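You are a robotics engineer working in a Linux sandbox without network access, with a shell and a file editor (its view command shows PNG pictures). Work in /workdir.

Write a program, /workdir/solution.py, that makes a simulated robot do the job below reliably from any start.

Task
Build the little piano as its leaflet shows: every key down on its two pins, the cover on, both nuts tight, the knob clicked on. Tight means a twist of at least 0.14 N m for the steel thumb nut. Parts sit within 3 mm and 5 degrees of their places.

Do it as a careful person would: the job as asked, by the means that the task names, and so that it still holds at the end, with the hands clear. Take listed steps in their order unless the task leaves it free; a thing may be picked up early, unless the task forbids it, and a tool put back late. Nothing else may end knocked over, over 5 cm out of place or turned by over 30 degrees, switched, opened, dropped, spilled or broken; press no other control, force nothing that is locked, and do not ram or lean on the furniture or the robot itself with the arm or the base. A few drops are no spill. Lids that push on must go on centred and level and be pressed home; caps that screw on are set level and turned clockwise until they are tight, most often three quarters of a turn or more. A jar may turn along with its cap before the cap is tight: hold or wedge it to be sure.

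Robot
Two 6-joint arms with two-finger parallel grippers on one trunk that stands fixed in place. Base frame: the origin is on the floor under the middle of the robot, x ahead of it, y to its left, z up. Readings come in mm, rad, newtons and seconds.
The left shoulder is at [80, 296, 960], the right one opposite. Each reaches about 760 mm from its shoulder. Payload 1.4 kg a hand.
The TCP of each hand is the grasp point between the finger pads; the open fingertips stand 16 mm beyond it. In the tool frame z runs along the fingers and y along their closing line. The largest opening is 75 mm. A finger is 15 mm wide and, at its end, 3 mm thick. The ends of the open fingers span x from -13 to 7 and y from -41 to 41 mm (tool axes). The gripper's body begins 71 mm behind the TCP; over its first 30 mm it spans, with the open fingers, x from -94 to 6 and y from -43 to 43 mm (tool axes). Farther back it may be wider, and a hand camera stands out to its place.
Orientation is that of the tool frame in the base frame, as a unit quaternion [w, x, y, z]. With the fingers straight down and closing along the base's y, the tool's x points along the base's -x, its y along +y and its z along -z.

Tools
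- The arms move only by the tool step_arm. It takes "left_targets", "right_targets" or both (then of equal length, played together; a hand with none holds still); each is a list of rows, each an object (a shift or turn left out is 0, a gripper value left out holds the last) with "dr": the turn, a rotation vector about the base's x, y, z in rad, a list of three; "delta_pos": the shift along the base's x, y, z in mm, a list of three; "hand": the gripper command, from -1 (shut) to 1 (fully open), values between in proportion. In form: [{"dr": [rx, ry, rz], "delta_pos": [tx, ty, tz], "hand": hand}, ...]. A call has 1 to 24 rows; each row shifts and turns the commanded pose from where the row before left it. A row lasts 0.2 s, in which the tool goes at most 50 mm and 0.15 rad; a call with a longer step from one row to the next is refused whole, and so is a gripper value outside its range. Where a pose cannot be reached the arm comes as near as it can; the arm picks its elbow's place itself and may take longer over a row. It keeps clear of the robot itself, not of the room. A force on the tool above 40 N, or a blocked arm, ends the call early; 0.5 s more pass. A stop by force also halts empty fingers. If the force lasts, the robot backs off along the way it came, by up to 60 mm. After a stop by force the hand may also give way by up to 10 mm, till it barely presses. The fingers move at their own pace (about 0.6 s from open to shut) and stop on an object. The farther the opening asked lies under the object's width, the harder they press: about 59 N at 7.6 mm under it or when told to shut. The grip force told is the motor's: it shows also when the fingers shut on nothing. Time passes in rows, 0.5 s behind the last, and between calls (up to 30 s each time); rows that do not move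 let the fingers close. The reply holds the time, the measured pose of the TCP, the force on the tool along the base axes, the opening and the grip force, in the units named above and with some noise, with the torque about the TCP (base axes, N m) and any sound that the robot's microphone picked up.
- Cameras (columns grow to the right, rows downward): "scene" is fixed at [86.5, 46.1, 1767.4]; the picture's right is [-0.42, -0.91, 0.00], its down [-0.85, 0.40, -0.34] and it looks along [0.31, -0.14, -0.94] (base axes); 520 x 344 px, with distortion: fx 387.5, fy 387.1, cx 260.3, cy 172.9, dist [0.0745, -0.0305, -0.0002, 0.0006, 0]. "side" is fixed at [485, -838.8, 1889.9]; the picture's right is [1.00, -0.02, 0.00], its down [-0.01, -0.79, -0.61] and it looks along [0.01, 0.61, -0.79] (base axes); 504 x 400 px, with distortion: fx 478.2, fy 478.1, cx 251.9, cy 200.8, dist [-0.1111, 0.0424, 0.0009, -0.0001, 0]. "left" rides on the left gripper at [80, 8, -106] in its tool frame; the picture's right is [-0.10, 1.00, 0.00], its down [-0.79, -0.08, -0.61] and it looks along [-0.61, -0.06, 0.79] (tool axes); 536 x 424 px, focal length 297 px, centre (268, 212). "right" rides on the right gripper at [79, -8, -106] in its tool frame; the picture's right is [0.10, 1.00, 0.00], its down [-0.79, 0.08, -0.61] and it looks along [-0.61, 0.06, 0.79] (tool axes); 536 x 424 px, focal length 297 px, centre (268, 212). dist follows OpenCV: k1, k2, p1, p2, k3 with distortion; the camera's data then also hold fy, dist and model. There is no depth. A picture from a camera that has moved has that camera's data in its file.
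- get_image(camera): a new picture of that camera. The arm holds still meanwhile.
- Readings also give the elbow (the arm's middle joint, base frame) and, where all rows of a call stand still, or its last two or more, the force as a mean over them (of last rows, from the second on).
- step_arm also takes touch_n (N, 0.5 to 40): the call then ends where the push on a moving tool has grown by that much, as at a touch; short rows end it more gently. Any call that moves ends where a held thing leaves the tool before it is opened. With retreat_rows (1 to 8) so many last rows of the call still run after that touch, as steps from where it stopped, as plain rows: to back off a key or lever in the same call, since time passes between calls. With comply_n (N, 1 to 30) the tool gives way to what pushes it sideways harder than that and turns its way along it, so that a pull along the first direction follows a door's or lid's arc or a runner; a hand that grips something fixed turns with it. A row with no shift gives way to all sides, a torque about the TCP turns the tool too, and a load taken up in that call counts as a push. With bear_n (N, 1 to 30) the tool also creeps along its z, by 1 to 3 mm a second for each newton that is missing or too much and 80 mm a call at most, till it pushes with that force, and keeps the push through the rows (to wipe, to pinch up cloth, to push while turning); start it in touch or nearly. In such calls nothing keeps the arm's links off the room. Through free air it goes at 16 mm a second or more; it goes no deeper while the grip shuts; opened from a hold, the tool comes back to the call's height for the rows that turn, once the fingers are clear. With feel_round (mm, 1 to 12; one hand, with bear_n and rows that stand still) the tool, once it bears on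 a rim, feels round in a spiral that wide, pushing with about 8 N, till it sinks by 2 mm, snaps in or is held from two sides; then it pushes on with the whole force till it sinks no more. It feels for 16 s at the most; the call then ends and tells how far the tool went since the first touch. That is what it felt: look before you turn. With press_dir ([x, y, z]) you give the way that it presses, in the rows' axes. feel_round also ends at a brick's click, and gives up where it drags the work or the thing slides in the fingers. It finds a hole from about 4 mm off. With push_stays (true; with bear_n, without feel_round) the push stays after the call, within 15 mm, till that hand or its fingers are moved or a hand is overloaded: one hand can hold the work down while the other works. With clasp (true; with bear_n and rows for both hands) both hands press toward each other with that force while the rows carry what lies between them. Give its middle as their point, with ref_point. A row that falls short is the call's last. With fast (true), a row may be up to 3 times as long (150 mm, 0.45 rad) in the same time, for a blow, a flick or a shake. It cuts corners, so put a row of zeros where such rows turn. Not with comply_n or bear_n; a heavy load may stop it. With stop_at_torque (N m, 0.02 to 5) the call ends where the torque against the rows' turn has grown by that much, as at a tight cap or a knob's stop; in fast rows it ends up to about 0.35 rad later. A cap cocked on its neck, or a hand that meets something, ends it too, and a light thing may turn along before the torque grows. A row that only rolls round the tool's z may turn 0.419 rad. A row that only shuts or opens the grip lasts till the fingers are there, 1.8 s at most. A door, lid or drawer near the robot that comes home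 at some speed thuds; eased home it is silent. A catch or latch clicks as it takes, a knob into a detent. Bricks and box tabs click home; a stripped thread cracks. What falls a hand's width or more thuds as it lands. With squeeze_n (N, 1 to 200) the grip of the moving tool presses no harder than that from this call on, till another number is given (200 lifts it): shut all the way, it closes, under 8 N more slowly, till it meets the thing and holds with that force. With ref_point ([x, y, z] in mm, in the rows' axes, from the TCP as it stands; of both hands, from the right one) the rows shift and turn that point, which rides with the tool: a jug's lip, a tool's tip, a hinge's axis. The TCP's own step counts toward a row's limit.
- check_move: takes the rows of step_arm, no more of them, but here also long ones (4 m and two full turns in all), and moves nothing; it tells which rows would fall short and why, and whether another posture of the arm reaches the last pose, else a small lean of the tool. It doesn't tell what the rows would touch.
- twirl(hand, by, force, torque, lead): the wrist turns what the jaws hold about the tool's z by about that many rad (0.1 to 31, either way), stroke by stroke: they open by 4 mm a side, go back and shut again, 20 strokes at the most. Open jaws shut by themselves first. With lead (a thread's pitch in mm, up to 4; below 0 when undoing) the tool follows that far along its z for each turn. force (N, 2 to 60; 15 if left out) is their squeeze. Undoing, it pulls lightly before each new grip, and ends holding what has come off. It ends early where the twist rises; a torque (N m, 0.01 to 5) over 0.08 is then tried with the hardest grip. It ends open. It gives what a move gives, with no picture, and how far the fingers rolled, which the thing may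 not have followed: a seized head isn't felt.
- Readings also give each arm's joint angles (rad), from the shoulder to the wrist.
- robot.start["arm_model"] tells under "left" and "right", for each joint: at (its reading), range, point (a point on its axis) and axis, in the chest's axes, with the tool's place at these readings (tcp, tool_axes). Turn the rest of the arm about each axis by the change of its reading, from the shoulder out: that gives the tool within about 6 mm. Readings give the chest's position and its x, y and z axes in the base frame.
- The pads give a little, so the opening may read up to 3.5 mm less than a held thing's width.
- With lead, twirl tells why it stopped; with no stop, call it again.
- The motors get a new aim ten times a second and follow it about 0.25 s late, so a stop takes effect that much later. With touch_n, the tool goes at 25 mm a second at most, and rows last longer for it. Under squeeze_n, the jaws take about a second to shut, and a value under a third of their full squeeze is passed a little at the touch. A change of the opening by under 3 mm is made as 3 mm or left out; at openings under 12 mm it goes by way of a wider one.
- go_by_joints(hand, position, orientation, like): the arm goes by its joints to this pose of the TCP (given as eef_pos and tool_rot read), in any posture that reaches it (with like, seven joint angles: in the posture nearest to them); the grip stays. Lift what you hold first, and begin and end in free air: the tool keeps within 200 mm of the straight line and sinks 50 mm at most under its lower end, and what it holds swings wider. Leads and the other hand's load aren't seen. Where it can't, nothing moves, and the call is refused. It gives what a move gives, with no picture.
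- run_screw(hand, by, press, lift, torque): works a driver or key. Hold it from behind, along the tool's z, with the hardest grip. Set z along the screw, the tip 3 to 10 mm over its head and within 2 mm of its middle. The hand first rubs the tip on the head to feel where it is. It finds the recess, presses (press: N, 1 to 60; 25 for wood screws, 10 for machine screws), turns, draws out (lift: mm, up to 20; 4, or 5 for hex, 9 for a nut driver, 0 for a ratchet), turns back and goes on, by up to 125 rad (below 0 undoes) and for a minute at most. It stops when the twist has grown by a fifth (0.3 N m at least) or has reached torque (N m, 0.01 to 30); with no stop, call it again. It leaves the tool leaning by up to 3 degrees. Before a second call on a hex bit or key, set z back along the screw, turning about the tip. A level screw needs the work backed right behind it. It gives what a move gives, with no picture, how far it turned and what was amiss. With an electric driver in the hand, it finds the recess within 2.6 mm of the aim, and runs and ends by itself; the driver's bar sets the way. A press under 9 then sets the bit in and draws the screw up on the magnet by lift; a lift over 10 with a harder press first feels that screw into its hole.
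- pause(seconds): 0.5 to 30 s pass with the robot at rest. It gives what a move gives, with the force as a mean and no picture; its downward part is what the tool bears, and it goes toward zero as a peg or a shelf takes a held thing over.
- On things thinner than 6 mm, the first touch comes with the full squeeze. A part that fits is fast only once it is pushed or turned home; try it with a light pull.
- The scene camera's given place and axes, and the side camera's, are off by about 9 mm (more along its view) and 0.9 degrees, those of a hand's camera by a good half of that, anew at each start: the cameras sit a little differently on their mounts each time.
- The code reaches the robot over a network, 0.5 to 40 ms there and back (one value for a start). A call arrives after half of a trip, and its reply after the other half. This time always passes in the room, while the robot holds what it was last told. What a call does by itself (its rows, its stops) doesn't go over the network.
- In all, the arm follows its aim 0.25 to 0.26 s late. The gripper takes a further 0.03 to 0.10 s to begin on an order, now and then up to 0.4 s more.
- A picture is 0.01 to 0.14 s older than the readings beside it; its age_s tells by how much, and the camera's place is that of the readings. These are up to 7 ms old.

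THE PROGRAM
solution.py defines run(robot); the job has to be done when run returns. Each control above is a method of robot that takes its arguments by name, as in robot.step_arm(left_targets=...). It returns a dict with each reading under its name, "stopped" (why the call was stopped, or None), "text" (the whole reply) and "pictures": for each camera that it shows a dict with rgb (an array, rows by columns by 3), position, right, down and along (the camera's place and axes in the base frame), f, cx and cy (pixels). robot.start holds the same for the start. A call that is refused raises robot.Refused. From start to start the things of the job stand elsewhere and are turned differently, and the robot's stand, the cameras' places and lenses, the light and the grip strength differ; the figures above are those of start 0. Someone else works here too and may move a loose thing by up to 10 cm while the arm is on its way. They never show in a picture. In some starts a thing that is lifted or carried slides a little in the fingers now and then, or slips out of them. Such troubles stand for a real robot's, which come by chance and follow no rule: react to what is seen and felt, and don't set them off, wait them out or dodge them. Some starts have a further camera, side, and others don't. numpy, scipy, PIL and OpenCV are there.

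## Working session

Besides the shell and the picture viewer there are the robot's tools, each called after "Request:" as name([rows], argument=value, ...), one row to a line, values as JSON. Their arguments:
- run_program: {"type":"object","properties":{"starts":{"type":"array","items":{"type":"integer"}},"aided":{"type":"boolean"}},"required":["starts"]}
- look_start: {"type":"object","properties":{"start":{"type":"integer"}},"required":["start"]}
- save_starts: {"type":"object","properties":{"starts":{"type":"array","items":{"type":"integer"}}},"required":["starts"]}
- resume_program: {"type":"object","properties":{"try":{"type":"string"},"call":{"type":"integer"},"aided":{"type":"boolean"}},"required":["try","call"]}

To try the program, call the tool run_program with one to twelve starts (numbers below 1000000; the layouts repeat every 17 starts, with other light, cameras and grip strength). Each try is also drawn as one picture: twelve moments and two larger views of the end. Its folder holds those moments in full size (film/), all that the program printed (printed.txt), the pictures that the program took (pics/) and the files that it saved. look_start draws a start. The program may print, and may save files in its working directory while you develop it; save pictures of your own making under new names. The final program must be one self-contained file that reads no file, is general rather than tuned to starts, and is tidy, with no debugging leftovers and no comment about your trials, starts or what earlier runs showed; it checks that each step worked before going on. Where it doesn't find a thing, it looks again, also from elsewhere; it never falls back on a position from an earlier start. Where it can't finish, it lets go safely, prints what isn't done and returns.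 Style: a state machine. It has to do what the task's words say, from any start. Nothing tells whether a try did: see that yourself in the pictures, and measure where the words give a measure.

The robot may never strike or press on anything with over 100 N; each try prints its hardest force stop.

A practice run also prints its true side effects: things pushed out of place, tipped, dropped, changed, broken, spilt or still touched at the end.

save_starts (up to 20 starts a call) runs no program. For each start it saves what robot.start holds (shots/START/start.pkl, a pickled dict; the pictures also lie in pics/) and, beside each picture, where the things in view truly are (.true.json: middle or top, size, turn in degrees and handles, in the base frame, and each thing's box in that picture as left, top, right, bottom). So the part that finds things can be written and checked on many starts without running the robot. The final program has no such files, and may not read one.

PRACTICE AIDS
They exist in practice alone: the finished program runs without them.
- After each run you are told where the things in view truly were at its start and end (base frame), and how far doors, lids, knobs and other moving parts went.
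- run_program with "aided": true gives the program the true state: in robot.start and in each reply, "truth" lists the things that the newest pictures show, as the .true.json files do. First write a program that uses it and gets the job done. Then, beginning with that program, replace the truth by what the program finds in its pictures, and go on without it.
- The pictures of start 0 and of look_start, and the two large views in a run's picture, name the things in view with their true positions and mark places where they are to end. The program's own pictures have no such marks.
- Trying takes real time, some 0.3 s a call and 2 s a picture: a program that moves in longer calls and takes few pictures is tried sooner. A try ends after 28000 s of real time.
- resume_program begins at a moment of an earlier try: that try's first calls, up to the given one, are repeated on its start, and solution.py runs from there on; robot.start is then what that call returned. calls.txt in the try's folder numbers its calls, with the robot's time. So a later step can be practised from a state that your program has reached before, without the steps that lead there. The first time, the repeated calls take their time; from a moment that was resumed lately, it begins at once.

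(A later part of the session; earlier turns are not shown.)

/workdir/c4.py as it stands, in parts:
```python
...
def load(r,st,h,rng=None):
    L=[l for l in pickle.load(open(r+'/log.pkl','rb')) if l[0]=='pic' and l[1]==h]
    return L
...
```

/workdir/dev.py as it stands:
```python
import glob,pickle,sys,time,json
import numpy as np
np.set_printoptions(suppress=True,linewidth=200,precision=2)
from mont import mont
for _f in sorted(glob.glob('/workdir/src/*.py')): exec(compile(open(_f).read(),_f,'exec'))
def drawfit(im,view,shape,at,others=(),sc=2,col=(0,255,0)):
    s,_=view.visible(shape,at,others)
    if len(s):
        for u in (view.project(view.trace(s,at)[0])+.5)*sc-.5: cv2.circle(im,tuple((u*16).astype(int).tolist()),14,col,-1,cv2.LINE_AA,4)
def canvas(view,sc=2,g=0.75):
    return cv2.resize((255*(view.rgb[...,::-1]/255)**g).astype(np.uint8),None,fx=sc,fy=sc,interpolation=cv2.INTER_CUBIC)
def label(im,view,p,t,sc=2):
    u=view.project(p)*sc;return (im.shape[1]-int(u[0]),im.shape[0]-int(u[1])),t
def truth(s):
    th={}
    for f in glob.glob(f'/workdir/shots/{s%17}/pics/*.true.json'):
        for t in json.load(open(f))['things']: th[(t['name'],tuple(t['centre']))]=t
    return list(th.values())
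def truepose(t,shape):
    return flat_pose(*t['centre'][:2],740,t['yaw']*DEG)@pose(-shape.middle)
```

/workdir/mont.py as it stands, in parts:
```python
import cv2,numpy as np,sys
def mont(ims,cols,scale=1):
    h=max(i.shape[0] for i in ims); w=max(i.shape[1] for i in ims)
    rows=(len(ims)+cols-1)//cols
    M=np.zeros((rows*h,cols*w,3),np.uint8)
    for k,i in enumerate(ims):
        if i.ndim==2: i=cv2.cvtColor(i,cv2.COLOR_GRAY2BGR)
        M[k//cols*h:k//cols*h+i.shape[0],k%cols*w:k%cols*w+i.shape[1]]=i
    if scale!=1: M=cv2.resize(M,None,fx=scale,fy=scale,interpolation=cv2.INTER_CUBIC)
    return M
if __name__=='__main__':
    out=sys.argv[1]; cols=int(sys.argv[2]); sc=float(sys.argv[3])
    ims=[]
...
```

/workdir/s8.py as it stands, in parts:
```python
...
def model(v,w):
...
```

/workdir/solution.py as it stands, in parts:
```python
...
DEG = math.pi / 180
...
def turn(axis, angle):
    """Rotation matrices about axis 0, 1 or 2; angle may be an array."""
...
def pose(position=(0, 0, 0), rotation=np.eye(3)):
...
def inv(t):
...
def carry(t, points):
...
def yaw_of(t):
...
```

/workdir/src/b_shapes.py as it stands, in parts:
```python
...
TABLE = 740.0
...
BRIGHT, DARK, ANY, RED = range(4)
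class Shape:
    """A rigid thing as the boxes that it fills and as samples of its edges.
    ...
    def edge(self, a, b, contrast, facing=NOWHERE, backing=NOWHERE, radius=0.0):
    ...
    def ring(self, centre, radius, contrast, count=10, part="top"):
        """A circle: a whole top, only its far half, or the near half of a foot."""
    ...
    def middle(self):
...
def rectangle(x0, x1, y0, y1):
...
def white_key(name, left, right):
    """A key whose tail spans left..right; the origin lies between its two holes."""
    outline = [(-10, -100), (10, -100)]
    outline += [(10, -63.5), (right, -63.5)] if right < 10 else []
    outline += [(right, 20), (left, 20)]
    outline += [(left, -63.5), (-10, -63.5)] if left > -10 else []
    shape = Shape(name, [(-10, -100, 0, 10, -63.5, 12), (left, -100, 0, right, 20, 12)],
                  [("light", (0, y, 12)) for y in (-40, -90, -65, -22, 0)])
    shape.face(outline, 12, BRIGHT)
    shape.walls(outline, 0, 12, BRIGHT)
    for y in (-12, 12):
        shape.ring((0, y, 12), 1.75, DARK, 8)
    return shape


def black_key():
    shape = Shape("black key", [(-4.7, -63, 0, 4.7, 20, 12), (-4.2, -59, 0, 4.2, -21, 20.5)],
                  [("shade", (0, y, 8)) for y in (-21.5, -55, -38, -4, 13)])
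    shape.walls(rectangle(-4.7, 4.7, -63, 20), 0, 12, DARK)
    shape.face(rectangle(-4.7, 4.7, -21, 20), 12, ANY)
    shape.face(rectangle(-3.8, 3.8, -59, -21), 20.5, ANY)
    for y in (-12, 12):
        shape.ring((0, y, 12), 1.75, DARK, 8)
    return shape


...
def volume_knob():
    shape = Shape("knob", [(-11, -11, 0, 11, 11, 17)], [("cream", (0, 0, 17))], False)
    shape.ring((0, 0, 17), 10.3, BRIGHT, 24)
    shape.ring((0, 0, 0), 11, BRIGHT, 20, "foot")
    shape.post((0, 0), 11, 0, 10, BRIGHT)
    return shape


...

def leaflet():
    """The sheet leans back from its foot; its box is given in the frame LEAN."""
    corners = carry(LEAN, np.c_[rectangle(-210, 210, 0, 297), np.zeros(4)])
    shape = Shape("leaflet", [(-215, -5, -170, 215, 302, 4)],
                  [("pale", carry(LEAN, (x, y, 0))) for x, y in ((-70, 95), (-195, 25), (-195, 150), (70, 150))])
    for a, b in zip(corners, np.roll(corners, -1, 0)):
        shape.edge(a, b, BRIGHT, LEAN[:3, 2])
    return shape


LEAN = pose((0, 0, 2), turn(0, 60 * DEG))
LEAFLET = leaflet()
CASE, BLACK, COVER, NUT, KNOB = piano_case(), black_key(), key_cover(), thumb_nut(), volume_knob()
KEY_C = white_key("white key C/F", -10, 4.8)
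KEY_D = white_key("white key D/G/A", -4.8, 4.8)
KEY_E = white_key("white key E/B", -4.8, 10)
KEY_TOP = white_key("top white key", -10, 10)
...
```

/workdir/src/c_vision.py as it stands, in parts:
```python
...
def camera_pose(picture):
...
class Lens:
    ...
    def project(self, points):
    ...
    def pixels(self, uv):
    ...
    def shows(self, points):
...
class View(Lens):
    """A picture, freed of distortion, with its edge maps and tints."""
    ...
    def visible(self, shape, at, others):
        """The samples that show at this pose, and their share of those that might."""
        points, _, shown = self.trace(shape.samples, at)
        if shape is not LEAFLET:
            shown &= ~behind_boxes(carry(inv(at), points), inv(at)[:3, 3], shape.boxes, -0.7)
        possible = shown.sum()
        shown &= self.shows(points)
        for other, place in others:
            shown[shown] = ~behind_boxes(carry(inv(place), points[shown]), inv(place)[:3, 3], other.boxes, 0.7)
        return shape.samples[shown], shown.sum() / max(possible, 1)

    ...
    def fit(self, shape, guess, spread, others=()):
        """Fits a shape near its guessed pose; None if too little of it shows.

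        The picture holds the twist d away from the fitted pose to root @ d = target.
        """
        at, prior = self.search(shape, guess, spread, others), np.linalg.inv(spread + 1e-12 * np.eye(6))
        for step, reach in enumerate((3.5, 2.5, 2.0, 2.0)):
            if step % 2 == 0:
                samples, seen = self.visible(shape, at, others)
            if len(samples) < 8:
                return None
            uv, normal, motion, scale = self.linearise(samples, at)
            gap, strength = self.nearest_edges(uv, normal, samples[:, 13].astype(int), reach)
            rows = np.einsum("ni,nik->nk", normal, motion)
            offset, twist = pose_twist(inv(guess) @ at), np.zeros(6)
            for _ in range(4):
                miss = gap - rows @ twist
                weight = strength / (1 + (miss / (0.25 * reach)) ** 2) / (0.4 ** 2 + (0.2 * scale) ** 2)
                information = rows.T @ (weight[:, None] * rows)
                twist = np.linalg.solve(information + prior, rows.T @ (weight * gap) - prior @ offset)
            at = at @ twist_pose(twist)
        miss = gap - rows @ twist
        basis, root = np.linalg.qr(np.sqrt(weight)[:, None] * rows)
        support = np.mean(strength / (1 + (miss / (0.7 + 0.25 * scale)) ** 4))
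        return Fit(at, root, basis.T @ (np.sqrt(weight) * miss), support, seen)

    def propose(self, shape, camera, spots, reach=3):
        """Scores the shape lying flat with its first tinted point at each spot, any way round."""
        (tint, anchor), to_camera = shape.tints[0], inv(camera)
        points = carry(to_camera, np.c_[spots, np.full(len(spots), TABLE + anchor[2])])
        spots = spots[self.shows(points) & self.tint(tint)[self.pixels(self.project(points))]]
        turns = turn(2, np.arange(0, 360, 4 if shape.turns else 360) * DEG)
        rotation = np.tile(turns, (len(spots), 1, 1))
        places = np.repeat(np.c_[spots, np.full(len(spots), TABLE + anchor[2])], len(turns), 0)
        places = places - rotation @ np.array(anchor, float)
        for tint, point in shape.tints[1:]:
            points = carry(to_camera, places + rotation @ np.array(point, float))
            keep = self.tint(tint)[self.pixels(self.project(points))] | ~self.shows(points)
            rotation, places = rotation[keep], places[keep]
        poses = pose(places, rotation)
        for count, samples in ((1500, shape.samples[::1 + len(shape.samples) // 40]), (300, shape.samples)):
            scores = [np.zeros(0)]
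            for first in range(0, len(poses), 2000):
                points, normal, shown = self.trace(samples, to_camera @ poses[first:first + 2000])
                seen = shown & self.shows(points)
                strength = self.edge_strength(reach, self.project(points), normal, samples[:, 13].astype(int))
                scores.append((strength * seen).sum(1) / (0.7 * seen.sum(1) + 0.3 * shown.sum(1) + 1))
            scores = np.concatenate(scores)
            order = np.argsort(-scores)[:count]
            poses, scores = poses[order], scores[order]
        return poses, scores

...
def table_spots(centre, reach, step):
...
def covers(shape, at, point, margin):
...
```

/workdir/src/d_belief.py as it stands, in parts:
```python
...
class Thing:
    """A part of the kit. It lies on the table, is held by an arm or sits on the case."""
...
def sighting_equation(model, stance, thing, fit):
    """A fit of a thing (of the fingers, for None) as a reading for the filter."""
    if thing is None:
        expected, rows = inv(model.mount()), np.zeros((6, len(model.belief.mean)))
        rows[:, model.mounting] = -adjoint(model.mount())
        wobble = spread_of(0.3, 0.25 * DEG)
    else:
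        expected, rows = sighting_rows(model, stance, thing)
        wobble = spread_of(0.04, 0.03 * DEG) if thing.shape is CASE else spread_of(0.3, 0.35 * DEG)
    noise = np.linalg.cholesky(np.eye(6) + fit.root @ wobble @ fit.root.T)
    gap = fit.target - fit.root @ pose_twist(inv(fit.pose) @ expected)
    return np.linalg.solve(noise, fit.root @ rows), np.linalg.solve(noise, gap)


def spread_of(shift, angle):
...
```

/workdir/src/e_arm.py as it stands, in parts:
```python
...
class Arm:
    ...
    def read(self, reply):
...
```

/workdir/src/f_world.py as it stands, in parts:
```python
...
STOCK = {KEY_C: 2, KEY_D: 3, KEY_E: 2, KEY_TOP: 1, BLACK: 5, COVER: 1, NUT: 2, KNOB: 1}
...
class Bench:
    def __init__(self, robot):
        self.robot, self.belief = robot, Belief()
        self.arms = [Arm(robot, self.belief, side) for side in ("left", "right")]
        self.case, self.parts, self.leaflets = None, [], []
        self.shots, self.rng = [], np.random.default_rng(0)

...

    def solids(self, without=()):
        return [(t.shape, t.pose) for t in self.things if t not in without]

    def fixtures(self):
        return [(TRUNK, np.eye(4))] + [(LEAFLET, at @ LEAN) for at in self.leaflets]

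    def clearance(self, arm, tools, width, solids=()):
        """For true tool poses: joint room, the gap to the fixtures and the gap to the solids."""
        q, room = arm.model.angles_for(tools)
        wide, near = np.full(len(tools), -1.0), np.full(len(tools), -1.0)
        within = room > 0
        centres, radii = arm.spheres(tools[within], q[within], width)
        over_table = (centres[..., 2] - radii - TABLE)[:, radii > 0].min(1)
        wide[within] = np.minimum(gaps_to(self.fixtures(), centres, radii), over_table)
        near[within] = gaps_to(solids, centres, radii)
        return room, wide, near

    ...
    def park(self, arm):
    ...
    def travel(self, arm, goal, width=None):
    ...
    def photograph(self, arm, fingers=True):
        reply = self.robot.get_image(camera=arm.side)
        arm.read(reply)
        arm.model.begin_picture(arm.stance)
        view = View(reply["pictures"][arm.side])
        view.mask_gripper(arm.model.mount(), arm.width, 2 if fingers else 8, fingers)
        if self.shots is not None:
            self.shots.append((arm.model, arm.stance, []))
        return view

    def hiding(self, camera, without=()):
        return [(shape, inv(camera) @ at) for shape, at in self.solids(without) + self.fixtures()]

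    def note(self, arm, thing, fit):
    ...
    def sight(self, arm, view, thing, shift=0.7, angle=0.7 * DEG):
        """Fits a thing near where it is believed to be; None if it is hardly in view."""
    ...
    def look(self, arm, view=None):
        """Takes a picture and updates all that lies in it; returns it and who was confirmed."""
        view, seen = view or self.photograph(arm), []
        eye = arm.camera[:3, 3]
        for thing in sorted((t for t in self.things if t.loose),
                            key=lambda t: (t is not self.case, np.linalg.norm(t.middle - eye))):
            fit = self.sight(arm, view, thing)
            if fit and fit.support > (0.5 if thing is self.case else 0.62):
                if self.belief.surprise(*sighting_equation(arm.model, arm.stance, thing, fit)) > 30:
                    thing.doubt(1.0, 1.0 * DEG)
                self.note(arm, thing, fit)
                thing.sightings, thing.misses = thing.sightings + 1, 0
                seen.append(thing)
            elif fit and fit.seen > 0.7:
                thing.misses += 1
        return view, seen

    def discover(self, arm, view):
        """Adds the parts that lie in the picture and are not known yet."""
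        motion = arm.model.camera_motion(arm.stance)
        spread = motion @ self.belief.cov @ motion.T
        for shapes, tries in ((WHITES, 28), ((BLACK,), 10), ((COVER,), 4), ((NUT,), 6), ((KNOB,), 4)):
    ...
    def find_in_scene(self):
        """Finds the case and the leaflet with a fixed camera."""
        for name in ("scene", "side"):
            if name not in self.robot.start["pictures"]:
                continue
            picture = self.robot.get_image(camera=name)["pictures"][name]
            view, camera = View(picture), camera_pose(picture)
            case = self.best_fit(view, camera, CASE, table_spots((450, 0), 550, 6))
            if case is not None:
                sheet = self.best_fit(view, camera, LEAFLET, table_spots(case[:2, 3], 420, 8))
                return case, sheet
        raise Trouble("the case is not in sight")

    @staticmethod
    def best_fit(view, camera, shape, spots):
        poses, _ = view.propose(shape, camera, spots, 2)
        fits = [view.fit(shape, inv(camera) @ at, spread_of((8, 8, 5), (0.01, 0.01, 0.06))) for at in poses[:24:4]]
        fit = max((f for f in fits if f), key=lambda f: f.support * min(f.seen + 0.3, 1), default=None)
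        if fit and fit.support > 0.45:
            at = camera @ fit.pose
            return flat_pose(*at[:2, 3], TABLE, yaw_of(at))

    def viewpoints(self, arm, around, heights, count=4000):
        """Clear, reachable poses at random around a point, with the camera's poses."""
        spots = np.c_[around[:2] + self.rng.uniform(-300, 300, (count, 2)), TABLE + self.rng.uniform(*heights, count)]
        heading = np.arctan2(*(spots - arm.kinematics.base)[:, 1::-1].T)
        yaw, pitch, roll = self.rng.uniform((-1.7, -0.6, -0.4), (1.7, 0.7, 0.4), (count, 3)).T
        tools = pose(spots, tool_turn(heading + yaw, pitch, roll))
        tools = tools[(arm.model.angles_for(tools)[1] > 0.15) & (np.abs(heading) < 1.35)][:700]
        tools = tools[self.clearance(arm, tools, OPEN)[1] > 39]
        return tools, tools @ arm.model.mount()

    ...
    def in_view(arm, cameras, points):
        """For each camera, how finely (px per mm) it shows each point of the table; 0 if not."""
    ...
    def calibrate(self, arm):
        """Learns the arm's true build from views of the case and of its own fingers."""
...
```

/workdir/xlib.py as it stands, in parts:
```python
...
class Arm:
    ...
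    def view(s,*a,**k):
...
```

```bash
cd /workdir; python - <<'E'
import re
p='src/b_shapes.py';s=open(p).read()
s=s.replace("shape.ring((0, y, 12), 1.75, DARK, 8)","shape.ring((0, y, 12), 1.6, DARK, 8)")
s=s.replace("[(-4.7, -63, 0, 4.7, 20, 12), (-4.2, -59, 0, 4.2, -21, 20.5)]","[(-5.1, -63, 0, 5.1, 20, 12), (-4.6, -59, 0, 4.6, -21, 20.3)]")
s=s.replace("rectangle(-4.7, 4.7, -63, 20)","rectangle(-5.1, 5.1, -63, 20)").replace("rectangle(-4.7, 4.7, -21, 20)","rectangle(-5.1, 5.1, -21, 20)").replace("rectangle(-3.8, 3.8, -59, -21), 20.5","rectangle(-4.3, 4.3, -59, -21), 20.3")
s=s.replace("-10, 4.8)","-10, 4.5)").replace("-4.8, 4.8)","-4.5, 4.5)").replace("-4.8, 10)","-4.5, 10)").replace("17), 10.3, BRIGHT","17), 10.4, BRIGHT")
open(p,'w').write(s)
p='src/f_world.py';s=open(p).read()
s=s.replace("""                sheet = self.best_fit(view, camera, LEAFLET, table_spots(case[:2, 3], 420, 8))
                return case, sheet
""","""                sheet = self.best_fit(view, camera, LEAFLET, table_spots(case[:2, 3], 420, 8), case[:3, 3])
                if sheet is not None:
                    return case, sheet
""")
s=s.replace("""    def best_fit(view, camera, shape, spots):
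        poses, _ = view.propose(shape, camera, spots, 2)
""","""    def best_fit(view, camera, shape, spots, facing=None):
        def faces(poses):
            local = inv(poses) @ np.r_[facing, 1]
            return (np.abs(local[:, 0]) < 300) & (local[:, 1] < -40) & (inv(poses)[:, 1, 3] < -300)

        poses, _ = view.propose(shape, camera, spots, 2, None if facing is None else faces)
""")
s+='''
    def missing(self):
        sure = [t.shape for t in self.parts if t.sightings >= 1 or not t.loose]
        return [shape for shape, count in STOCK.items() if sure.count(shape) < count]

    def survey(self, done):
        """Looks over the table, near the case first, till done() holds."""
        cells = table_spots(self.case.middle[:2], 520, 35)
        cells = np.c_[cells, np.full(len(cells), TABLE)]
        ahead = carry(inv(self.leaflets[0]), cells)[:, 1]
        cells = cells[(cells[:, 0] > 140) & (ahead < 90) & (ahead > -560)]
        weight = np.exp(-(np.linalg.norm(cells - self.case.middle, axis=1) / 330) ** 2)
        weight *= [not covers(CASE, self.case.pose, cell, 0) for cell in cells]
        arm = None
        for _ in range(26):
            if done():
                return True
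            wanted = weight.copy()
            for thing in self.parts:
                if thing.loose and not thing.sightings:
                    wanted[np.linalg.norm(cells - thing.middle, axis=1).argmin()] += 0.15 * weight.sum()
            options = []
            for one in self.arms:
                tools, cameras = self.viewpoints(one, cells[self.rng.choice(len(cells), p=wanted / wanted.sum())], (90, 200))
                gains = np.clip(3 * (self.in_view(one, cameras, cells) - 0.7), 0, 1)
                options += [(gain @ wanted * (1.3 if one is arm else 1), one, tool, gain) for tool, gain in zip(tools, gains)]
            if options:
                _, arm, tool, gain = max(options, key=lambda option: option[0])
                self.travel(arm, tool, OPEN)
                self.discover(arm, self.look(arm)[0])
                weight *= 1 - 0.85 * gain
                self.parts = [t for t in self.parts if not t.loose or t.misses < 2]
        return done()
'''
s=s.replace("""        tools = tools[self.clearance(arm, tools, OPEN)[1] > 39]
""","""        tools = tools[carry(inv(self.leaflets[0]), tools[:, :3, 3])[:, 1] < -30]
        tools = tools[self.clearance(arm, tools, OPEN)[1] > 39]
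""")
s=s.replace("""        over_table = (centres[..., 2] - radii - TABLE)[:, radii > 0].min(1)""","""        over_table = (centres[..., 2] - radii - TABLE)[:, radii > 0].min(1)""")
s=s.replace("""    def solids(self, without=()):
        return [(t.shape, t.pose) for t in self.things if t not in without]""","""    def solids(self, without=()):
        return [(t.shape, t.pose) for t in self.things if t and t not in without]""")
open(p,'w').write(s)
p='src/c_vision.py';s=open(p).read()
s=s.replace("def propose(self, shape, camera, spots, reach=3):","def propose(self, shape, camera, spots, reach=3, allowed=None):")
s=s.replace("""        poses = pose(places, rotation)
        for count""","""        poses = pose(places, rotation)
        poses = poses[allowed(poses)] if allowed else poses
        for count""")
open(p,'w').write(s)
E
cat > build.sh <<'E'
#!/bin/bash
# build.sh [exp/main.py]: dev build with recorder; no argument: the final program
cd /workdir
if [ -z "$1" ]; then cat src/*.py > solution.py; else cat src/*.py exp/rec.py "$@" > solution.py; fi
python -m pyflakes solution.py 2>/dev/null | grep -v redefinition; python -c "import ast;ast.parse(open('/workdir/solution.py').read())"
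E
chmod +x build.sh
cat > exp/rec.py <<'E'


import pickle,time,traceback,sys,os,io
np.set_printoptions(suppress=True,linewidth=200,precision=2)
class Rec:
    def __init__(s,robot):
        s.r=robot;s.start=robot.start;s.Refused=robot.Refused;s.log=[('start',{},robot.start)];s.notes=[];s.t0=time.time()
    def __getattr__(s,name):
        def call(**kw):
            try: o=getattr(s.r,name)(**kw)
            except s.Refused as e: s.log.append((name,kw,str(e)));raise
            s.log.append((name,kw,o))
            if o.get('stopped') and 'touch_n' not in kw: say('  stopped:',name,o['stopped'])
            return o
        return call
    def save(s):
        if not getattr(s.r,'offline',0): pickle.dump(s.log,open('log.pkl','wb'));open('notes.txt','w').write('\n'.join(s.notes))
REC=None
def say(*a,loud=False):
    f=io.StringIO();print(f'[{len(REC.log)-1} {time.time()-REC.t0:.0f}s]',*[round(float(x),2) if isinstance(x,(float,np.floating)) else x for x in a],file=f,end='');REC.notes.append(f.getvalue())
    if loud or getattr(REC.r,'offline',0): print(f.getvalue())
class _P(pickle.Pickler):
    def persistent_id(s,o):
        if isinstance(o,Rec): return 'robot'
        if isinstance(o,(Shape,type)):
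            for k,v in globals().items():
                if v is o and (isinstance(o,Shape) or o.__module__==Rec.__module__): return k
class _U(pickle.Unpickler):
    def persistent_load(s,k): return REC if k=='robot' else globals()[k]
def checkpoint(b):
    if not getattr(REC.r,'offline',0): _P(open(f'ck{len(REC.log)-1}.pkl','wb')).dump(b)
    say('checkpoint')
def restore(f): return _U(open(f,'rb')).load()
def run(robot):
    global REC
    REC=Rec(robot)
    try: main(REC)
    except Exception as e:
        if getattr(robot,'offline',0): raise
        print(traceback.format_exc()[-900:])
    finally: REC.save()
E
cat > exp/survey.py <<'E'
def prepare(robot):
    b=Bench(robot)
    for a in b.arms: b.park(a)
    case,sheet=b.find_in_scene()
    b.case=Thing(b.belief,CASE,case,(15,15,0.03));b.leaflets=[sheet]
    say('case',case[:2,3],yaw_of(case)/DEG,'leaflet',sheet[:2,3],yaw_of(sheet)/DEG)
    for a in b.arms:
        b.calibrate(a);say('calibrated',a.side,b.belief.mean[a.model.offset]/DEG)
    ok=b.survey(lambda: not b.missing())
    say('survey',ok,[s.name for s in b.missing()],len(b.parts),loud=True)
    for t in b.things: say(t.shape.name,t.middle[:2],yaw_of(t.pose)/DEG,t.sightings,t.misses)
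    return b
def main(robot):
    b=prepare(robot);checkpoint(b)
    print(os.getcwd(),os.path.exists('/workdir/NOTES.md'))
E
./build.sh exp/survey.py
cat > t4.py <<'E'
from dev import *
for s in range(17):
    st=pickle.load(open(f'shots/{s}/start.pkl','rb'));p=st['pictures']['scene'];t0=time.time()
    v=View(p);C=camera_pose(p);T=Bench.best_fit(v,C,CASE,table_spots((450,0),550,6))
    if T is None: print(s,'nocase');continue
    Lf=Bench.best_fit(v,C,LEAFLET,table_spots(T[:2,3],420,8),T[:3,3])
    f=Lf is not None and v.fit(LEAFLET,inv(C)@Lf,spread_of(5,.01))
    print(s,None if Lf is None else (Lf[:2,3].round(),round(yaw_of(Lf)/DEG),round(f.support,2),round(f.seen,2),carry(inv(Lf)@T,CASE.middle).round()),round(time.time()-t0,2))
E
python t4.py
```

```text
0 (array([704., 135.]), -38, np.float64(0.53), np.float64(0.96), array([ -97., -130.,    0.])) 1.65
1 (array([682., -60.]), -90, np.float64(0.97), np.float64(0.82), array([ -13., -173.,    0.])) 1.41
2 (array([ 619., -292.]), -81, np.float64(0.98), np.float64(0.69), array([-131., -126.,    0.])) 1.55
3 (array([694., 214.]), -49, np.float64(0.94), np.float64(0.68), array([  13., -164.,    0.])) 2.13
4 (array([712., 125.]), -41, np.float64(0.93), np.float64(0.61), array([-115., -170.,    0.])) 1.8
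5 nocase
6 (array([612., 181.]), -50, np.float64(0.53), np.float64(0.98), array([ 107., -168.,    0.])) 2.05
7 (array([632., 312.]), -45, np.float64(0.6), np.float64(0.66), array([  41., -182.,    0.])) 1.71
8 (array([687., 110.]), -45, np.float64(0.97), np.float64(0.74), array([ -25., -190.,    0.])) 1.3
9 (array([865., -30.]), -134, np.float64(0.61), np.float64(0.48), array([  89., -294.,    0.])) 1.94
10 (array([699.,  78.]), -42, np.float64(0.52), np.float64(1.0), array([  14., -174.,    0.])) 2.03
11 (array([668., 189.]), -48, np.float64(0.93), np.float64(0.62), array([ -69., -201.,    0.])) 2.01
12 (array([665., 122.]), -44, np.float64(0.79), np.float64(0.74), array([ -12., -145.,    0.])) 1.65
13 (array([599., 261.]), -45, np.float64(0.77), np.float64(0.7), array([  34., -136.,    0.])) 1.56
14 (array([693., 136.]), -44, np.float64(0.47), np.float64(1.0), array([ -49., -167.,    0.])) 1.83
15 (array([649., 211.]), -40, np.float64(0.5), np.float64(0.53), array([ -24., -185.,    0.])) 1.66
16 (array([ 621., -430.]), -85, np.float64(0.97), np.float64(0.61), array([ -75., -123.,    0.])) 1.73
```

```bash
cd /workdir; cat > t4.py <<'E'
from dev import *
ims=[]
for s in (0,6,7,9,10,14,15,12,13):
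    st=pickle.load(open(f'shots/{s}/start.pkl','rb'));p=st['pictures']['scene'];t0=time.time()
    v=View(p);C=camera_pose(p);T=Bench.best_fit(v,C,CASE,table_spots((450,0),550,6))
    Lf=Bench.best_fit(v,C,LEAFLET,table_spots(T[:2,3],420,8),T[:3,3])
    im=canvas(v,1,1);drawfit(im,v,LEAFLET,inv(C)@Lf,(),1,(0,0,255));ims.append(im[:260,:460])
cv2.imwrite('v/a.png',mont(ims,3))
E
python t4.py
```

```text
(no output)
```

View /workdir/v/a.png

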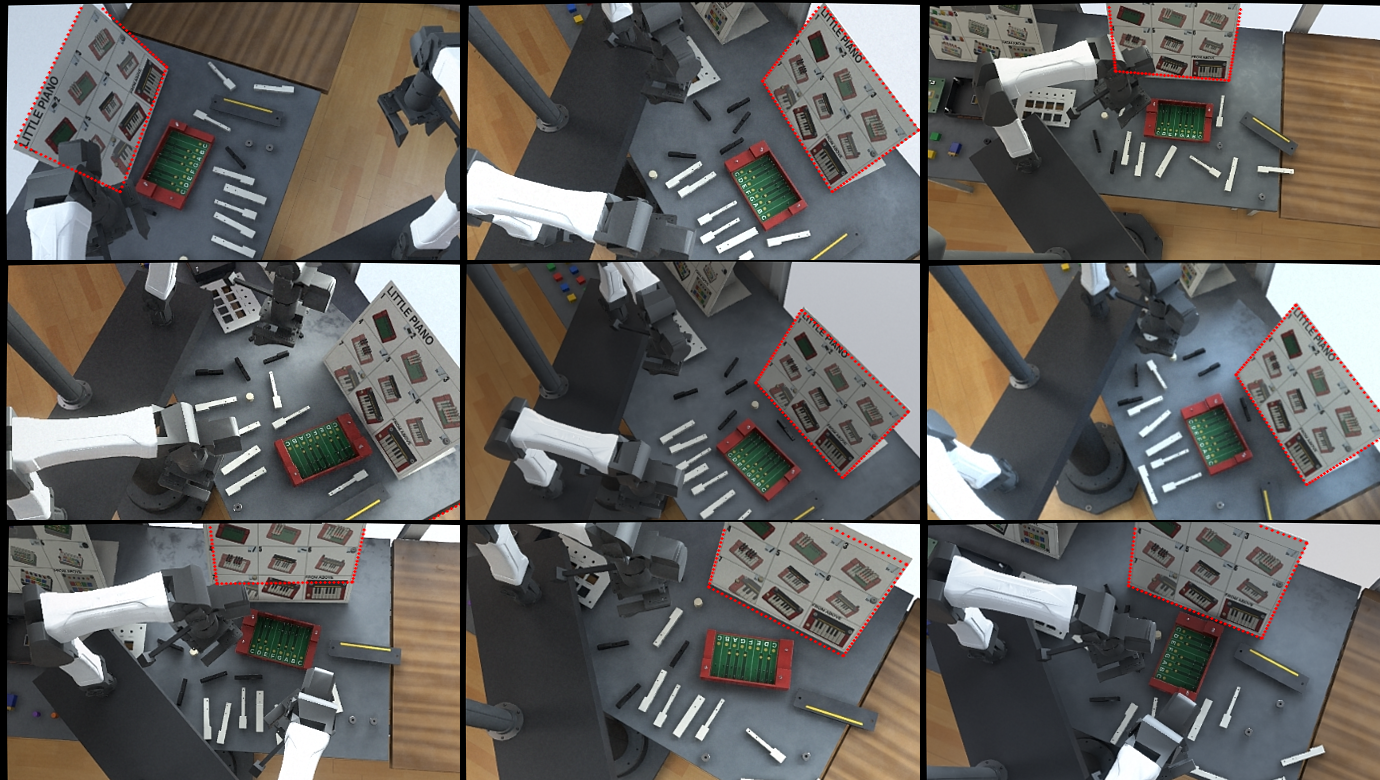

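```bash
cd /workdir; cat > t4.py <<'E'
from dev import *
acc=[]
for s in (1,2,3,4,8,11,12,16,6,10):
    st=pickle.load(open(f'shots/{s}/start.pkl','rb'));p=st['pictures']['scene'];t0=time.time()
    v=View(p);C=camera_pose(p);T=Bench.best_fit(v,C,CASE,table_spots((450,0),550,6))
    Lf=Bench.best_fit(v,C,LEAFLET,table_spots(T[:2,3],420,8),T[:3,3])
    f=v.fit(LEAFLET,inv(C)@Lf,spread_of(5,.01))
    X,Y=np.meshgrid(np.arange(-230,230,.5),np.arange(310,-20,-.5));P=carry(f.pose@LEAN,np.stack([X,Y,0*X],-1));uv=v.project(P).astype(np.float32)
    im=cv2.remap(v.rgb[...,::-1].copy(),uv,None,cv2.INTER_CUBIC);im[~v.shows(P)]=np.nan;acc.append(im/np.nanpercentile(im[300:600,100:800],75)*220)
im=np.clip(np.nanmedian(acc,0),0,255).astype(np.uint8)
for x in range(-200,201,50): cv2.putText(im,str(x),(2*(x+230)-10,655),0,.4,(255,0,0));im[620:640,2*(x+230)]=(255,0,0)
for y in range(0,301,50): cv2.putText(im,str(y),(0,2*(310-y)),0,.4,(255,0,0));im[2*(310-y),20:40]=(255,0,0)
cv2.imwrite('v/a.png',im)
E
python t4.py 2>/dev/null
```

```text
(no output)
```

View /workdir/v/a.png

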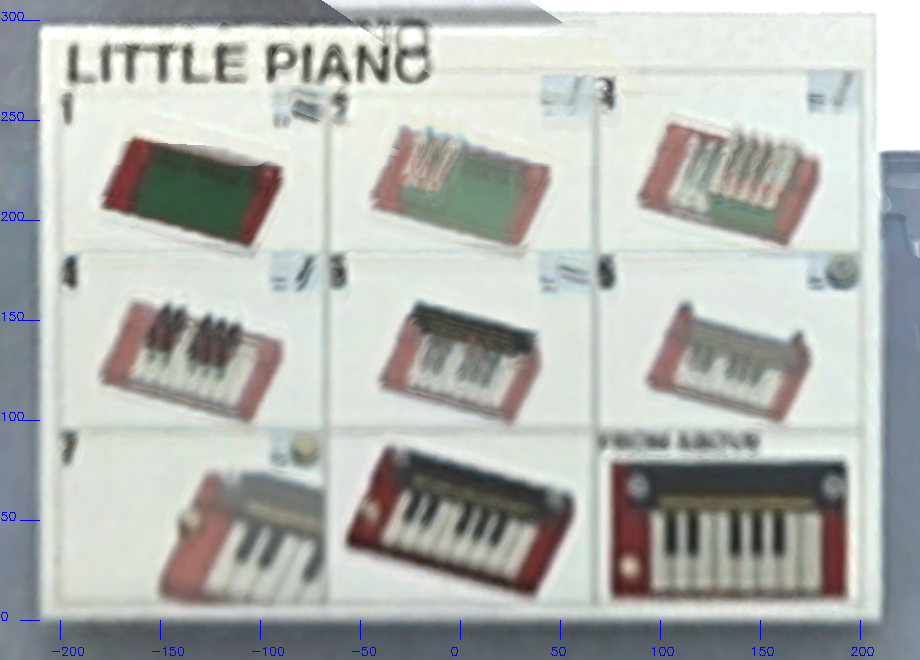

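```bash
cd /workdir; python - <<'E'
p='src/b_shapes.py';s=open(p).read()
a=s.index("def leaflet():");b=s.index("LEAN = pose")
s=s[:a]+'''def leaflet():
    """The sheet, with its drawings, leans back from its foot; its box is given in the frame LEAN."""
    shape = Shape("leaflet", [(-215, -5, -170, 215, 302, 4)],
                  [("pale", carry(LEAN, (x, y, 0))) for x, y in ((75, 150), (-60, 165), (-185, 40))])
    drawing = np.array([(-178.5, 206), (-105, 186.5), (-88.5, 226), (-163.5, 241.5)])
    outlines = [drawing + shift for shift in ((0, 0), (134, 0), (268, 0), (0, -87), (134, -87), (268, -87))]
    outlines += [[(-57, 38.5), (38, 12), (57.5, 64), (-36, 87.5)], rectangle(76, 193.5, 11, 79)]
    for outline, contrast in [(rectangle(-210, 210, 0, 297), BRIGHT)] + [(o, DARK) for o in outlines]:
        corners = carry(LEAN, np.c_[outline, np.zeros(4)])
        for a, b in zip(corners, np.roll(corners, -1, 0)):
            shape.edge(a, b, contrast, LEAN[:3, 2])
    return shape


'''+s[b:]
open(p,'w').write(s)
E
cat > t4.py <<'E'
from dev import *
for s in range(17):
  st=pickle.load(open(f'shots/{s}/start.pkl','rb'))
  for cam in ('scene','side'):
    if cam not in st['pictures']: continue
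    p=st['pictures'][cam];t0=time.time()
    v=View(p);C=camera_pose(p);T=Bench.best_fit(v,C,CASE,table_spots((450,0),550,6))
    if T is None: print(s,cam,'nocase');continue
    Lf=Bench.best_fit(v,C,LEAFLET,table_spots(T[:2,3],420,8),T[:3,3])
    f=Lf is not None and v.fit(LEAFLET,inv(C)@Lf,spread_of(5,.01))
    print(s,cam,T[:2,3].round(),None if Lf is None else (Lf[:2,3].round(),round(yaw_of(Lf)/DEG),round(float(f.support),2),round(float(f.seen),2)),round(time.time()-t0,1))
E
python t4.py
```

```text
0 scene [507.  45.] (array([683., 136.]), -38, 0.62, 0.99) 2.1
0 side [500.  73.] (array([683., 161.]), -38, 0.66, 1.0) 1.8
1 scene [448. -54.] (array([681., -59.]), -90, 0.75, 0.95) 1.7
1 side nocase
2 scene [ 415. -197.] (array([ 618., -291.]), -81, 0.76, 0.84) 1.7
2 side nocase
3 scene [541.  49.] (array([692., 213.]), -49, 0.76, 0.92) 2.3
3 side [524.  60.] (array([671., 227.]), -47, 0.65, 1.0) 2.0
4 scene [472.  27.] (array([710., 124.]), -41, 0.78, 0.81) 2.0
4 side [483.  34.] (array([721., 131.]), -41, 0.62, 0.99) 2.1
5 scene nocase
5 side [479. 108.] (array([517., 309.]), -46, 0.66, 1.0) 2.2
6 scene [515. -57.] (array([609., 180.]), -50, 0.64, 0.99) 2.1
6 side [507. -57.] (array([602., 175.]), -50, 0.69, 1.0) 1.7
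7 scene [494. 107.] (array([618., 301.]), -43, 0.69, 0.92) 2.0
7 side [494. 115.] (array([620., 299.]), -42, 0.7, 1.0) 1.7
8 scene [575.  39.] (array([686., 109.]), -45, 0.73, 0.88) 1.4
8 side [562.  39.] (array([672., 105.]), -44, 0.64, 1.0) 1.7
9 scene [547. 153.] (array([662., 243.]), -44, 0.61, 1.0) 1.8
9 side [561. 161.] (array([677., 252.]), -45, 0.65, 0.98) 1.4
10 scene [ 563. -114.] (array([697.,  73.]), -42, 0.66, 1.0) 1.9
10 side [ 564. -115.] (array([698.,  73.]), -42, 0.64, 0.99) 1.8
11 scene [436.  56.] (array([666., 188.]), -48, 0.77, 0.84) 2.0
11 side [444.  52.] (array([676., 181.]), -48, 0.65, 0.98) 2.1
12 scene [573.  86.] (array([665., 122.]), -44, 0.71, 0.89) 1.8
12 side [568.  76.] (array([659., 108.]), -44, 0.69, 1.0) 1.5
13 scene [477. 180.] (array([598., 262.]), -45, 0.71, 0.88) 1.8
13 side [478. 174.] (array([602., 246.]), -47, 0.69, 1.0) 1.4
14 scene [502.   2.] (array([689., 134.]), -44, 0.65, 1.0) 1.9
14 side [492.  16.] (array([680., 144.]), -45, 0.61, 1.0) 1.7
15 scene [464.  46.] (array([595., 174.]), -42, 0.71, 0.88) 1.9
15 side [469.  70.] (array([602., 200.]), -42, 0.65, 0.98) 1.7
16 scene [ 431. -375.] (array([ 620., -429.]), -85, 0.82, 0.79) 2.2
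16 side [ 420. -384.] (array([ 609., -437.]), -83, 0.69, 1.0) 1.6
```

```bash
cd /workdir; python - <<'E'
p='src/b_shapes.py';s=open(p).read()
a=s.index("def leaflet():");b=s.index("CASE, BLACK, COVER")
s=s[:a]+'''def leaflet():
    """The sheet, with its drawings, leans back from its foot over a flight of boxes."""
    lean = pose((0, 0, 2), turn(0, 60 * DEG))
    shape = Shape("leaflet", [(-212, 0.58 * z, z - 13, 212, 170, z) for z in range(13, 261, 13)],
                  [("pale", carry(lean, (x, y, 0))) for x, y in ((75, 150), (-60, 165), (-185, 40))])
    drawing = np.array([(-178.5, 206), (-105, 186.5), (-88.5, 226), (-163.5, 241.5)])
    outlines = [drawing + shift for shift in ((0, 0), (134, 0), (268, 0), (0, -87), (134, -87), (268, -87))]
    outlines += [[(-57, 38.5), (38, 12), (57.5, 64), (-36, 87.5)], rectangle(76, 193.5, 11, 79)]
    for outline, contrast in [(rectangle(-210, 210, 0, 297), BRIGHT)] + [(o, DARK) for o in outlines]:
        corners = carry(lean, np.c_[outline, np.zeros(4)])
        for a, b in zip(corners, np.roll(corners, -1, 0)):
            shape.edge(a, b, contrast, lean[:3, 2])
    return shape


LEAFLET = leaflet()
'''+s[b:]
open(p,'w').write(s)
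p='src/c_vision.py';s=open(p).read()
s=s.replace("""        if shape is not LEAFLET:
            shown &= ~behind""","""        shown &= ~behind""")
s=s.replace("""        for tint, point in shape.tints[1:]:
            points = carry(to_camera, places + rotation @ np.array(point, float))
            keep = self.tint(tint)[self.pixels(self.project(points))] | ~self.shows(points)
            rotation, places = rotation[keep], places[keep]
""","""        faults = np.zeros(len(places), int)
        for tint, point in shape.tints[1:]:
            points = carry(to_camera, places + rotation @ np.array(point, float))
            faults += ~self.tint(tint)[self.pixels(self.project(points))] & self.shows(points)
            keep = faults <= 2 * (shape is CASE)
            rotation, places, faults = rotation[keep], places[keep], faults[keep]
""")
open(p,'w').write(s)
p='src/d_belief.py';s=open(p).read()
s=s.replace("""        wobble = spread_of(0.04, 0.03 * DEG) if thing.shape is CASE else spread_of(0.3, 0.35 * DEG)
""","""        wobble = spread_of(*{CASE: (0.04, 0.03 * DEG), LEAFLET: (6, 2 * DEG)}.get(thing.shape, (0.3, 0.35 * DEG)))
""")
open(p,'w').write(s)
p='src/f_world.py';s=open(p).read()
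s=s.replace("self.case, self.parts, self.leaflets = None, [], []","self.case, self.leaflet, self.parts = None, None, []")
s=s.replace("[(LEAFLET, at @ LEAN) for at in self.leaflets]","([(LEAFLET, self.leaflet.pose)] if self.leaflet else [])")
s=s.replace("self.leaflets[0]","self.leaflet.pose")
s=s.replace("""        return [(shape, inv(camera) @ at) for shape, at in self.solids(without) + self.fixtures()]""",
"""        return [(t.shape, inv(camera) @ t.pose) for t in self.things + [self.leaflet] if t not in without]""")
s=s.replace("""            elif fit and fit.seen > 0.7:
                thing.misses += 1
        return view, seen""","""            elif fit and fit.seen > 0.7:
                thing.misses += 1
        if self.case.sightings > 1 and self.leaflet.sightings < 5:
            fit = self.sight(arm, view, self.leaflet)
            if fit and fit.support > 0.5 and fit.seen > 0.3:
                self.note(arm, self.leaflet, fit)
                self.leaflet.sightings += 1
        return view, seen""")
s=s.replace("""> 420:
            return None
        if view.visible(thing.shape, expected, others)[1] < (0.12 if thing is self.case else 0.45):""","""> 420:
            return None
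        if view.visible(thing.shape, expected, others)[1] < (0.45 if thing in self.parts else 0.12):""")
open(p,'w').write(s)
p='exp/survey.py';s=open(p).read()
s=s.replace("b.leaflets=[sheet]","b.leaflet=Thing(b.belief,LEAFLET,sheet,(15,15,0.03))")
s=s.replace("for t in b.things: say","for t in b.things+[b.leaflet]: say")
open(p,'w').write(s)
E
python t4.py | awk '{print $1,$2,$3,$4,$5,$(NF-3),$(NF-2),$NF}' | grep -E "^(1|2|5|9|15) "; ./build.sh exp/survey.py
cat > off.py <<'E'
# replays a recorded try offline: python off.py runs/xxx  (uses current solution.py)
import pickle,sys,numpy as np
class Off:
    offline=1
    class Refused(Exception): pass
    class End(BaseException): pass
    def __init__(s,d): s.L=pickle.load(open(d+'/log.pkl','rb'));s.start=s.L[0][2];s.i=0
    def __getattr__(s,name):
        def call(**kw):
            s.i+=1
            if s.i>=len(s.L) or s.L[s.i][0]!=name: raise s.End(f'diverged at {s.i} {name}')
            o=s.L[s.i][2]
            if isinstance(o,str): raise s.Refused(o)
            return o
        return call
if __name__=='__main__':
    G={'__name__':'solution'};exec(compile(open(sys.argv[2] if len(sys.argv)>2 else 'solution.py').read(),'solution.py','exec'),G);G['run'](Off(sys.argv[1]))
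E
```

```text
1 scene [448. -54.] (array([681., -90, 0.75, 2.1
1 side [444. -74.] (array([672., -90, 0.65, 2.0
2 scene [ 415. -197.] -81, 0.76, 2.1
2 side [ 405. -182.] -81, 0.63, 1.8
5 scene [488. 88.] None [488. 88.] 3.0
5 side [479. 108.] (array([517., -46, 0.66, 2.5
9 scene [547. 152.] (array([662., -44, 0.61, 2.0
9 side [561. 161.] (array([677., -45, 0.65, 1.7
15 scene [464. 46.] (array([595., -42, 0.71, 2.3
15 side [469. 70.] (array([602., -42, 0.65, 2.1
```

Request:
run_program(starts=[1], aided=true)

```text
start 1: the program crashed; ended at 19 s after 6 calls; force stops 0; side effects: none; picture: runs/007_start1/film.png
truly, at the start (base frame, mm): red piano case middle [508.0, -53.0, 766.0], turned -89.0 degrees; white piano key middle [400.0, -234.0, 746.0], turned 98.0 degrees; white piano key middle [362.0, 50.0, 746.0], turned -91.0 degrees; white piano key middle [331.0, -349.0, 746.0], turned -136.0 degrees; white piano key middle [350.0, 142.0, 746.0], turned -93.0 degrees; white piano key middle [361.0, -101.0, 746.0], turned -89.0 degrees; white piano key middle [278.0, -218.0, 746.0], turned -165.0 degrees; white piano key middle [362.0, 100.0, 746.0], turned -88.0 degrees; white piano key middle [358.0, -9.0, 746.0], turned -82.0 degrees; black piano key middle [552.0, 212.0, 750.0], turned -170.0 degrees; black piano key middle [618.0, 152.0, 750.0], turned 175.0 degrees; black piano key middle [464.0, 224.0, 750.0], turned 12.0 degrees; black piano key middle [496.0, 313.0, 750.0], turned 93.0 degrees; black piano key middle [350.0, 213.0, 750.0], turned -25.0 degrees; grey key cover middle [575.0, -310.0, 747.0], turned -54.0 degrees; steel thumb nut middle [273.0, 79.0, 747.0], turned -95.0 degrees
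truly, at the end (base frame, mm): red piano case middle [508.0, -53.0, 766.0], turned -89.0 degrees; white piano key middle [400.0, -234.0, 746.0], turned 98.0 degrees; white piano key middle [362.0, 50.0, 746.0], turned -91.0 degrees; white piano key middle [331.0, -349.0, 746.0], turned -136.0 degrees; white piano key middle [350.0, 142.0, 746.0], turned -93.0 degrees; white piano key middle [361.0, -101.0, 746.0], turned -89.0 degrees; white piano key middle [278.0, -218.0, 746.0], turned -165.0 degrees; white piano key middle [362.0, 100.0, 746.0], turned -88.0 degrees; white piano key middle [358.0, -9.0, 746.0], turned -82.0 degrees; black piano key middle [552.0, 212.0, 750.0], turned -170.0 degrees; black piano key middle [618.0, 152.0, 750.0], turned 175.0 degrees; black piano key middle [464.0, 224.0, 750.0], turned 12.0 degrees; black piano key middle [496.0, 313.0, 750.0], turned 93.0 degrees; black piano key middle [350.0, 213.0, 750.0], turned -25.0 degrees; grey key cover middle [575.0, -310.0, 747.0], turned -54.0 degrees; steel thumb nut middle [273.0, 79.0, 747.0], turned -95.0 degrees
[3 9s] case [447.99 -53.59] -89.33 leaflet [681.42 -59.29] -90.37
Traceback (most recent call last):
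  File "solution.py", line 1310, in run
    try: main(REC)
         ~~~~^^^^^
  File "solution.py", line 1328, in main
    b=prepare(robot);checkpoint(b)
  File "solution.py", line 1322, in prepare
    b.calibrate(a);say('calibrated',a.side,b.belief.mean[a.model.offset]/DEG)
    ~~~~~~~~~~~^^^
  File "solution.py", line 1223, in calibrate
    view = self.photograph(arm, fingers=False)
  File "solution.py", line 1101, in photograph
    arm.read(reply)
    ~~~~~~~~^^^^^^^
  File "solution.py", line 908, in read
    q = self.kinematics.inverse(read_pose(reply, self.side))
                                ~~~~~~~~~^^^^^^^^^^^^^^^^^^
  File "solution.py", line 781, in read_pose
    w, x, y, z = reply[side + "_tool_rot"]
                 ~~~~~^^^^^^^^^^^^^^^^^^^^
KeyError: 'left_tool_rot'
```

```bash
cd /workdir; python - <<'E'
import pickle
L=pickle.load(open('runs/007_start1/log.pkl','rb'))
for n,k,o in L[3:]:
    print(n,[x for x in o.keys()],repr(o['text'][:700]))
p=L[-1][2]['pictures']['left'];print({k:v for k,v in p.items() if k!='rgb'})
print({k:v for k,v in L[0][2]['pictures']['left'].items() if k!='rgb'})
E
```

```text
Traceback (most recent call last):
  File "<stdin>", line 2, in <module>
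FileNotFoundError: [Errno 2] No such file or directory: 'runs/007_start1/log.pkl'
```

```bash
cd /workdir; ls runs/007_start1; python - <<'E'
import pickle
L=pickle.load(open('runs/004_start1/log.pkl','rb'))
for e in L[:12]:
    if e[0]=='pic': print({k:v for k,v in e[2].items() if k!='rgb'});print(e[3]['text']);break
E
cat runs/007_start1/calls.txt | cut -c1-200
```

```text
calls.txt
film
film.png
pics
printed.txt
solution.py
{'position': array([302.2, -10.8, 929.9]), 'right': array([-0.1911,  0.9756, -0.1081]), 'down': array([0.4825, 0.1893, 0.8552]), 'along': array([ 0.8548,  0.1113, -0.5069]), 'f': 297.2, 'cx': 268.0, 'cy': 212.0, 'age_s': 0.013}
time_s: 10.5
left_eef_pos: [415.6, 3.8, 861.3]
left_tool_rot: [0.189, -0.152, 0.969, -0.045]
left_wrist_force: [-1.1, 1.8, 0.4]
left_mean force: [-1.0, 1.17, 0.21]
left_wrist_torque: [-0.03, 0.03, -0.04]
left_width: 75.1
left_finger_force: 0.2
left_joint angles: [0.698, 0.597, 0.0, 1.527, 0.693, 1.796, 0.974]
left_elbow: [188.9, 192.0, 1178.0]
right_eef_pos: [280.9, -420.3, 950.1]
right_tool_rot: [-0.002, 0.2, 0.98, -0.001]
right_wrist_force: [0.6, -0.3, 0.4]
right_mean force: [0.55, 0.17, 0.38]
right_wrist_torque: [-0.03, 0.01, -0.01]
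right_width: 75.1
right_finger_force: 0.0
right_joint angles: [-0.483, 0.098, 0.0, 1.843, 1.203, 1.574, -0.079]
right_elbow: [101.1, -320.9, 1223.2]
left joints allow a turn about the tool's z of: [3.142, -1.047]
chest position: [0.1, -0.1, 960.0]
chest axes: [[1.0, 0.0, 0.0], [0.0, 1.0, 0.0], [0.0, 0.0, 1.0]]
1 4.8 s step_arm
2 9.3 s step_arm
3 9.3 s get_image
4 17.1 s step_arm
5 19.0 s step_arm
6 19.0 s get_image
```

```bash
cd /workdir; python - <<'E'
p='src/f_world.py';s=open(p).read()
s=s.replace("""        arm.read(reply)
        arm.model.begin_picture""","""        arm.model.begin_picture""")
open(p,'w').write(s)
p='exp/rec.py';s=open(p).read()
s=s.replace("getattr(s.r,'offline',0)","s.off").replace("getattr(REC.r,'offline',0)","REC.off").replace("getattr(robot,'offline',0)","REC.off").replace("s.t0=time.time()","s.t0=time.time();s.off=type(robot).__name__=='Off'")
open(p,'w').write(s)
E
./build.sh exp/survey.py
```

```text
(no output)
```

Request:
run_program(starts=[1])

```text
start 1: the program ran to its end; ended at 461 s after 126 calls; force stops 0; side effects: none; picture: runs/008_start1/film.png
truly, at the start (base frame, mm): red piano case middle [508.0, -53.0, 766.0], turned -89.0 degrees; white piano key middle [400.0, -234.0, 746.0], turned 98.0 degrees; white piano key middle [362.0, 50.0, 746.0], turned -91.0 degrees; white piano key middle [331.0, -349.0, 746.0], turned -136.0 degrees; white piano key middle [350.0, 142.0, 746.0], turned -93.0 degrees; white piano key middle [361.0, -101.0, 746.0], turned -89.0 degrees; white piano key middle [278.0, -218.0, 746.0], turned -165.0 degrees; white piano key middle [362.0, 100.0, 746.0], turned -88.0 degrees; white piano key middle [358.0, -9.0, 746.0], turned -82.0 degrees; black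 piano key middle [552.0, 212.0, 750.0], turned -170.0 degrees; black piano key middle [618.0, 152.0, 750.0], turned 175.0 degrees; black piano key middle [464.0, 224.0, 750.0], turned 12.0 degrees; black piano key middle [496.0, 313.0, 750.0], turned 93.0 degrees; black piano key middle [350.0, 213.0, 750.0], turned -25.0 degrees; grey key cover middle [575.0, -310.0, 747.0], turned -54.0 degrees; steel thumb nut middle [273.0, 79.0, 747.0], turned -95.0 degrees
truly, at the end (base frame, mm): red piano case middle [508.0, -53.0, 766.0], turned -89.0 degrees; white piano key middle [400.0, -234.0, 746.0], turned 98.0 degrees; white piano key middle [362.0, 50.0, 746.0], turned -91.0 degrees; white piano key middle [331.0, -349.0, 746.0], turned -136.0 degrees; white piano key middle [350.0, 142.0, 746.0], turned -93.0 degrees; white piano key middle [361.0, -101.0, 746.0], turned -89.0 degrees; white piano key middle [278.0, -218.0, 746.0], turned -165.0 degrees; white piano key middle [362.0, 100.0, 746.0], turned -88.0 degrees; white piano key middle [358.0, -9.0, 746.0], turned -82.0 degrees; black piano key middle [552.0, 212.0, 750.0], turned -170.0 degrees; black piano key middle [618.0, 152.0, 750.0], turned 175.0 degrees; black piano key middle [464.0, 224.0, 750.0], turned 12.0 degrees; black piano key middle [496.0, 313.0, 750.0], turned 93.0 degrees; black piano key middle [350.0, 213.0, 750.0], turned -25.0 degrees; grey key cover middle [575.0, -310.0, 747.0], turned -54.0 degrees; steel thumb nut middle [273.0, 79.0, 747.0], turned -95.0 degrees
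[126 438s] survey False ['white key D/G/A', 'cover'] 18
/workdir/runs/008_start1 True
```

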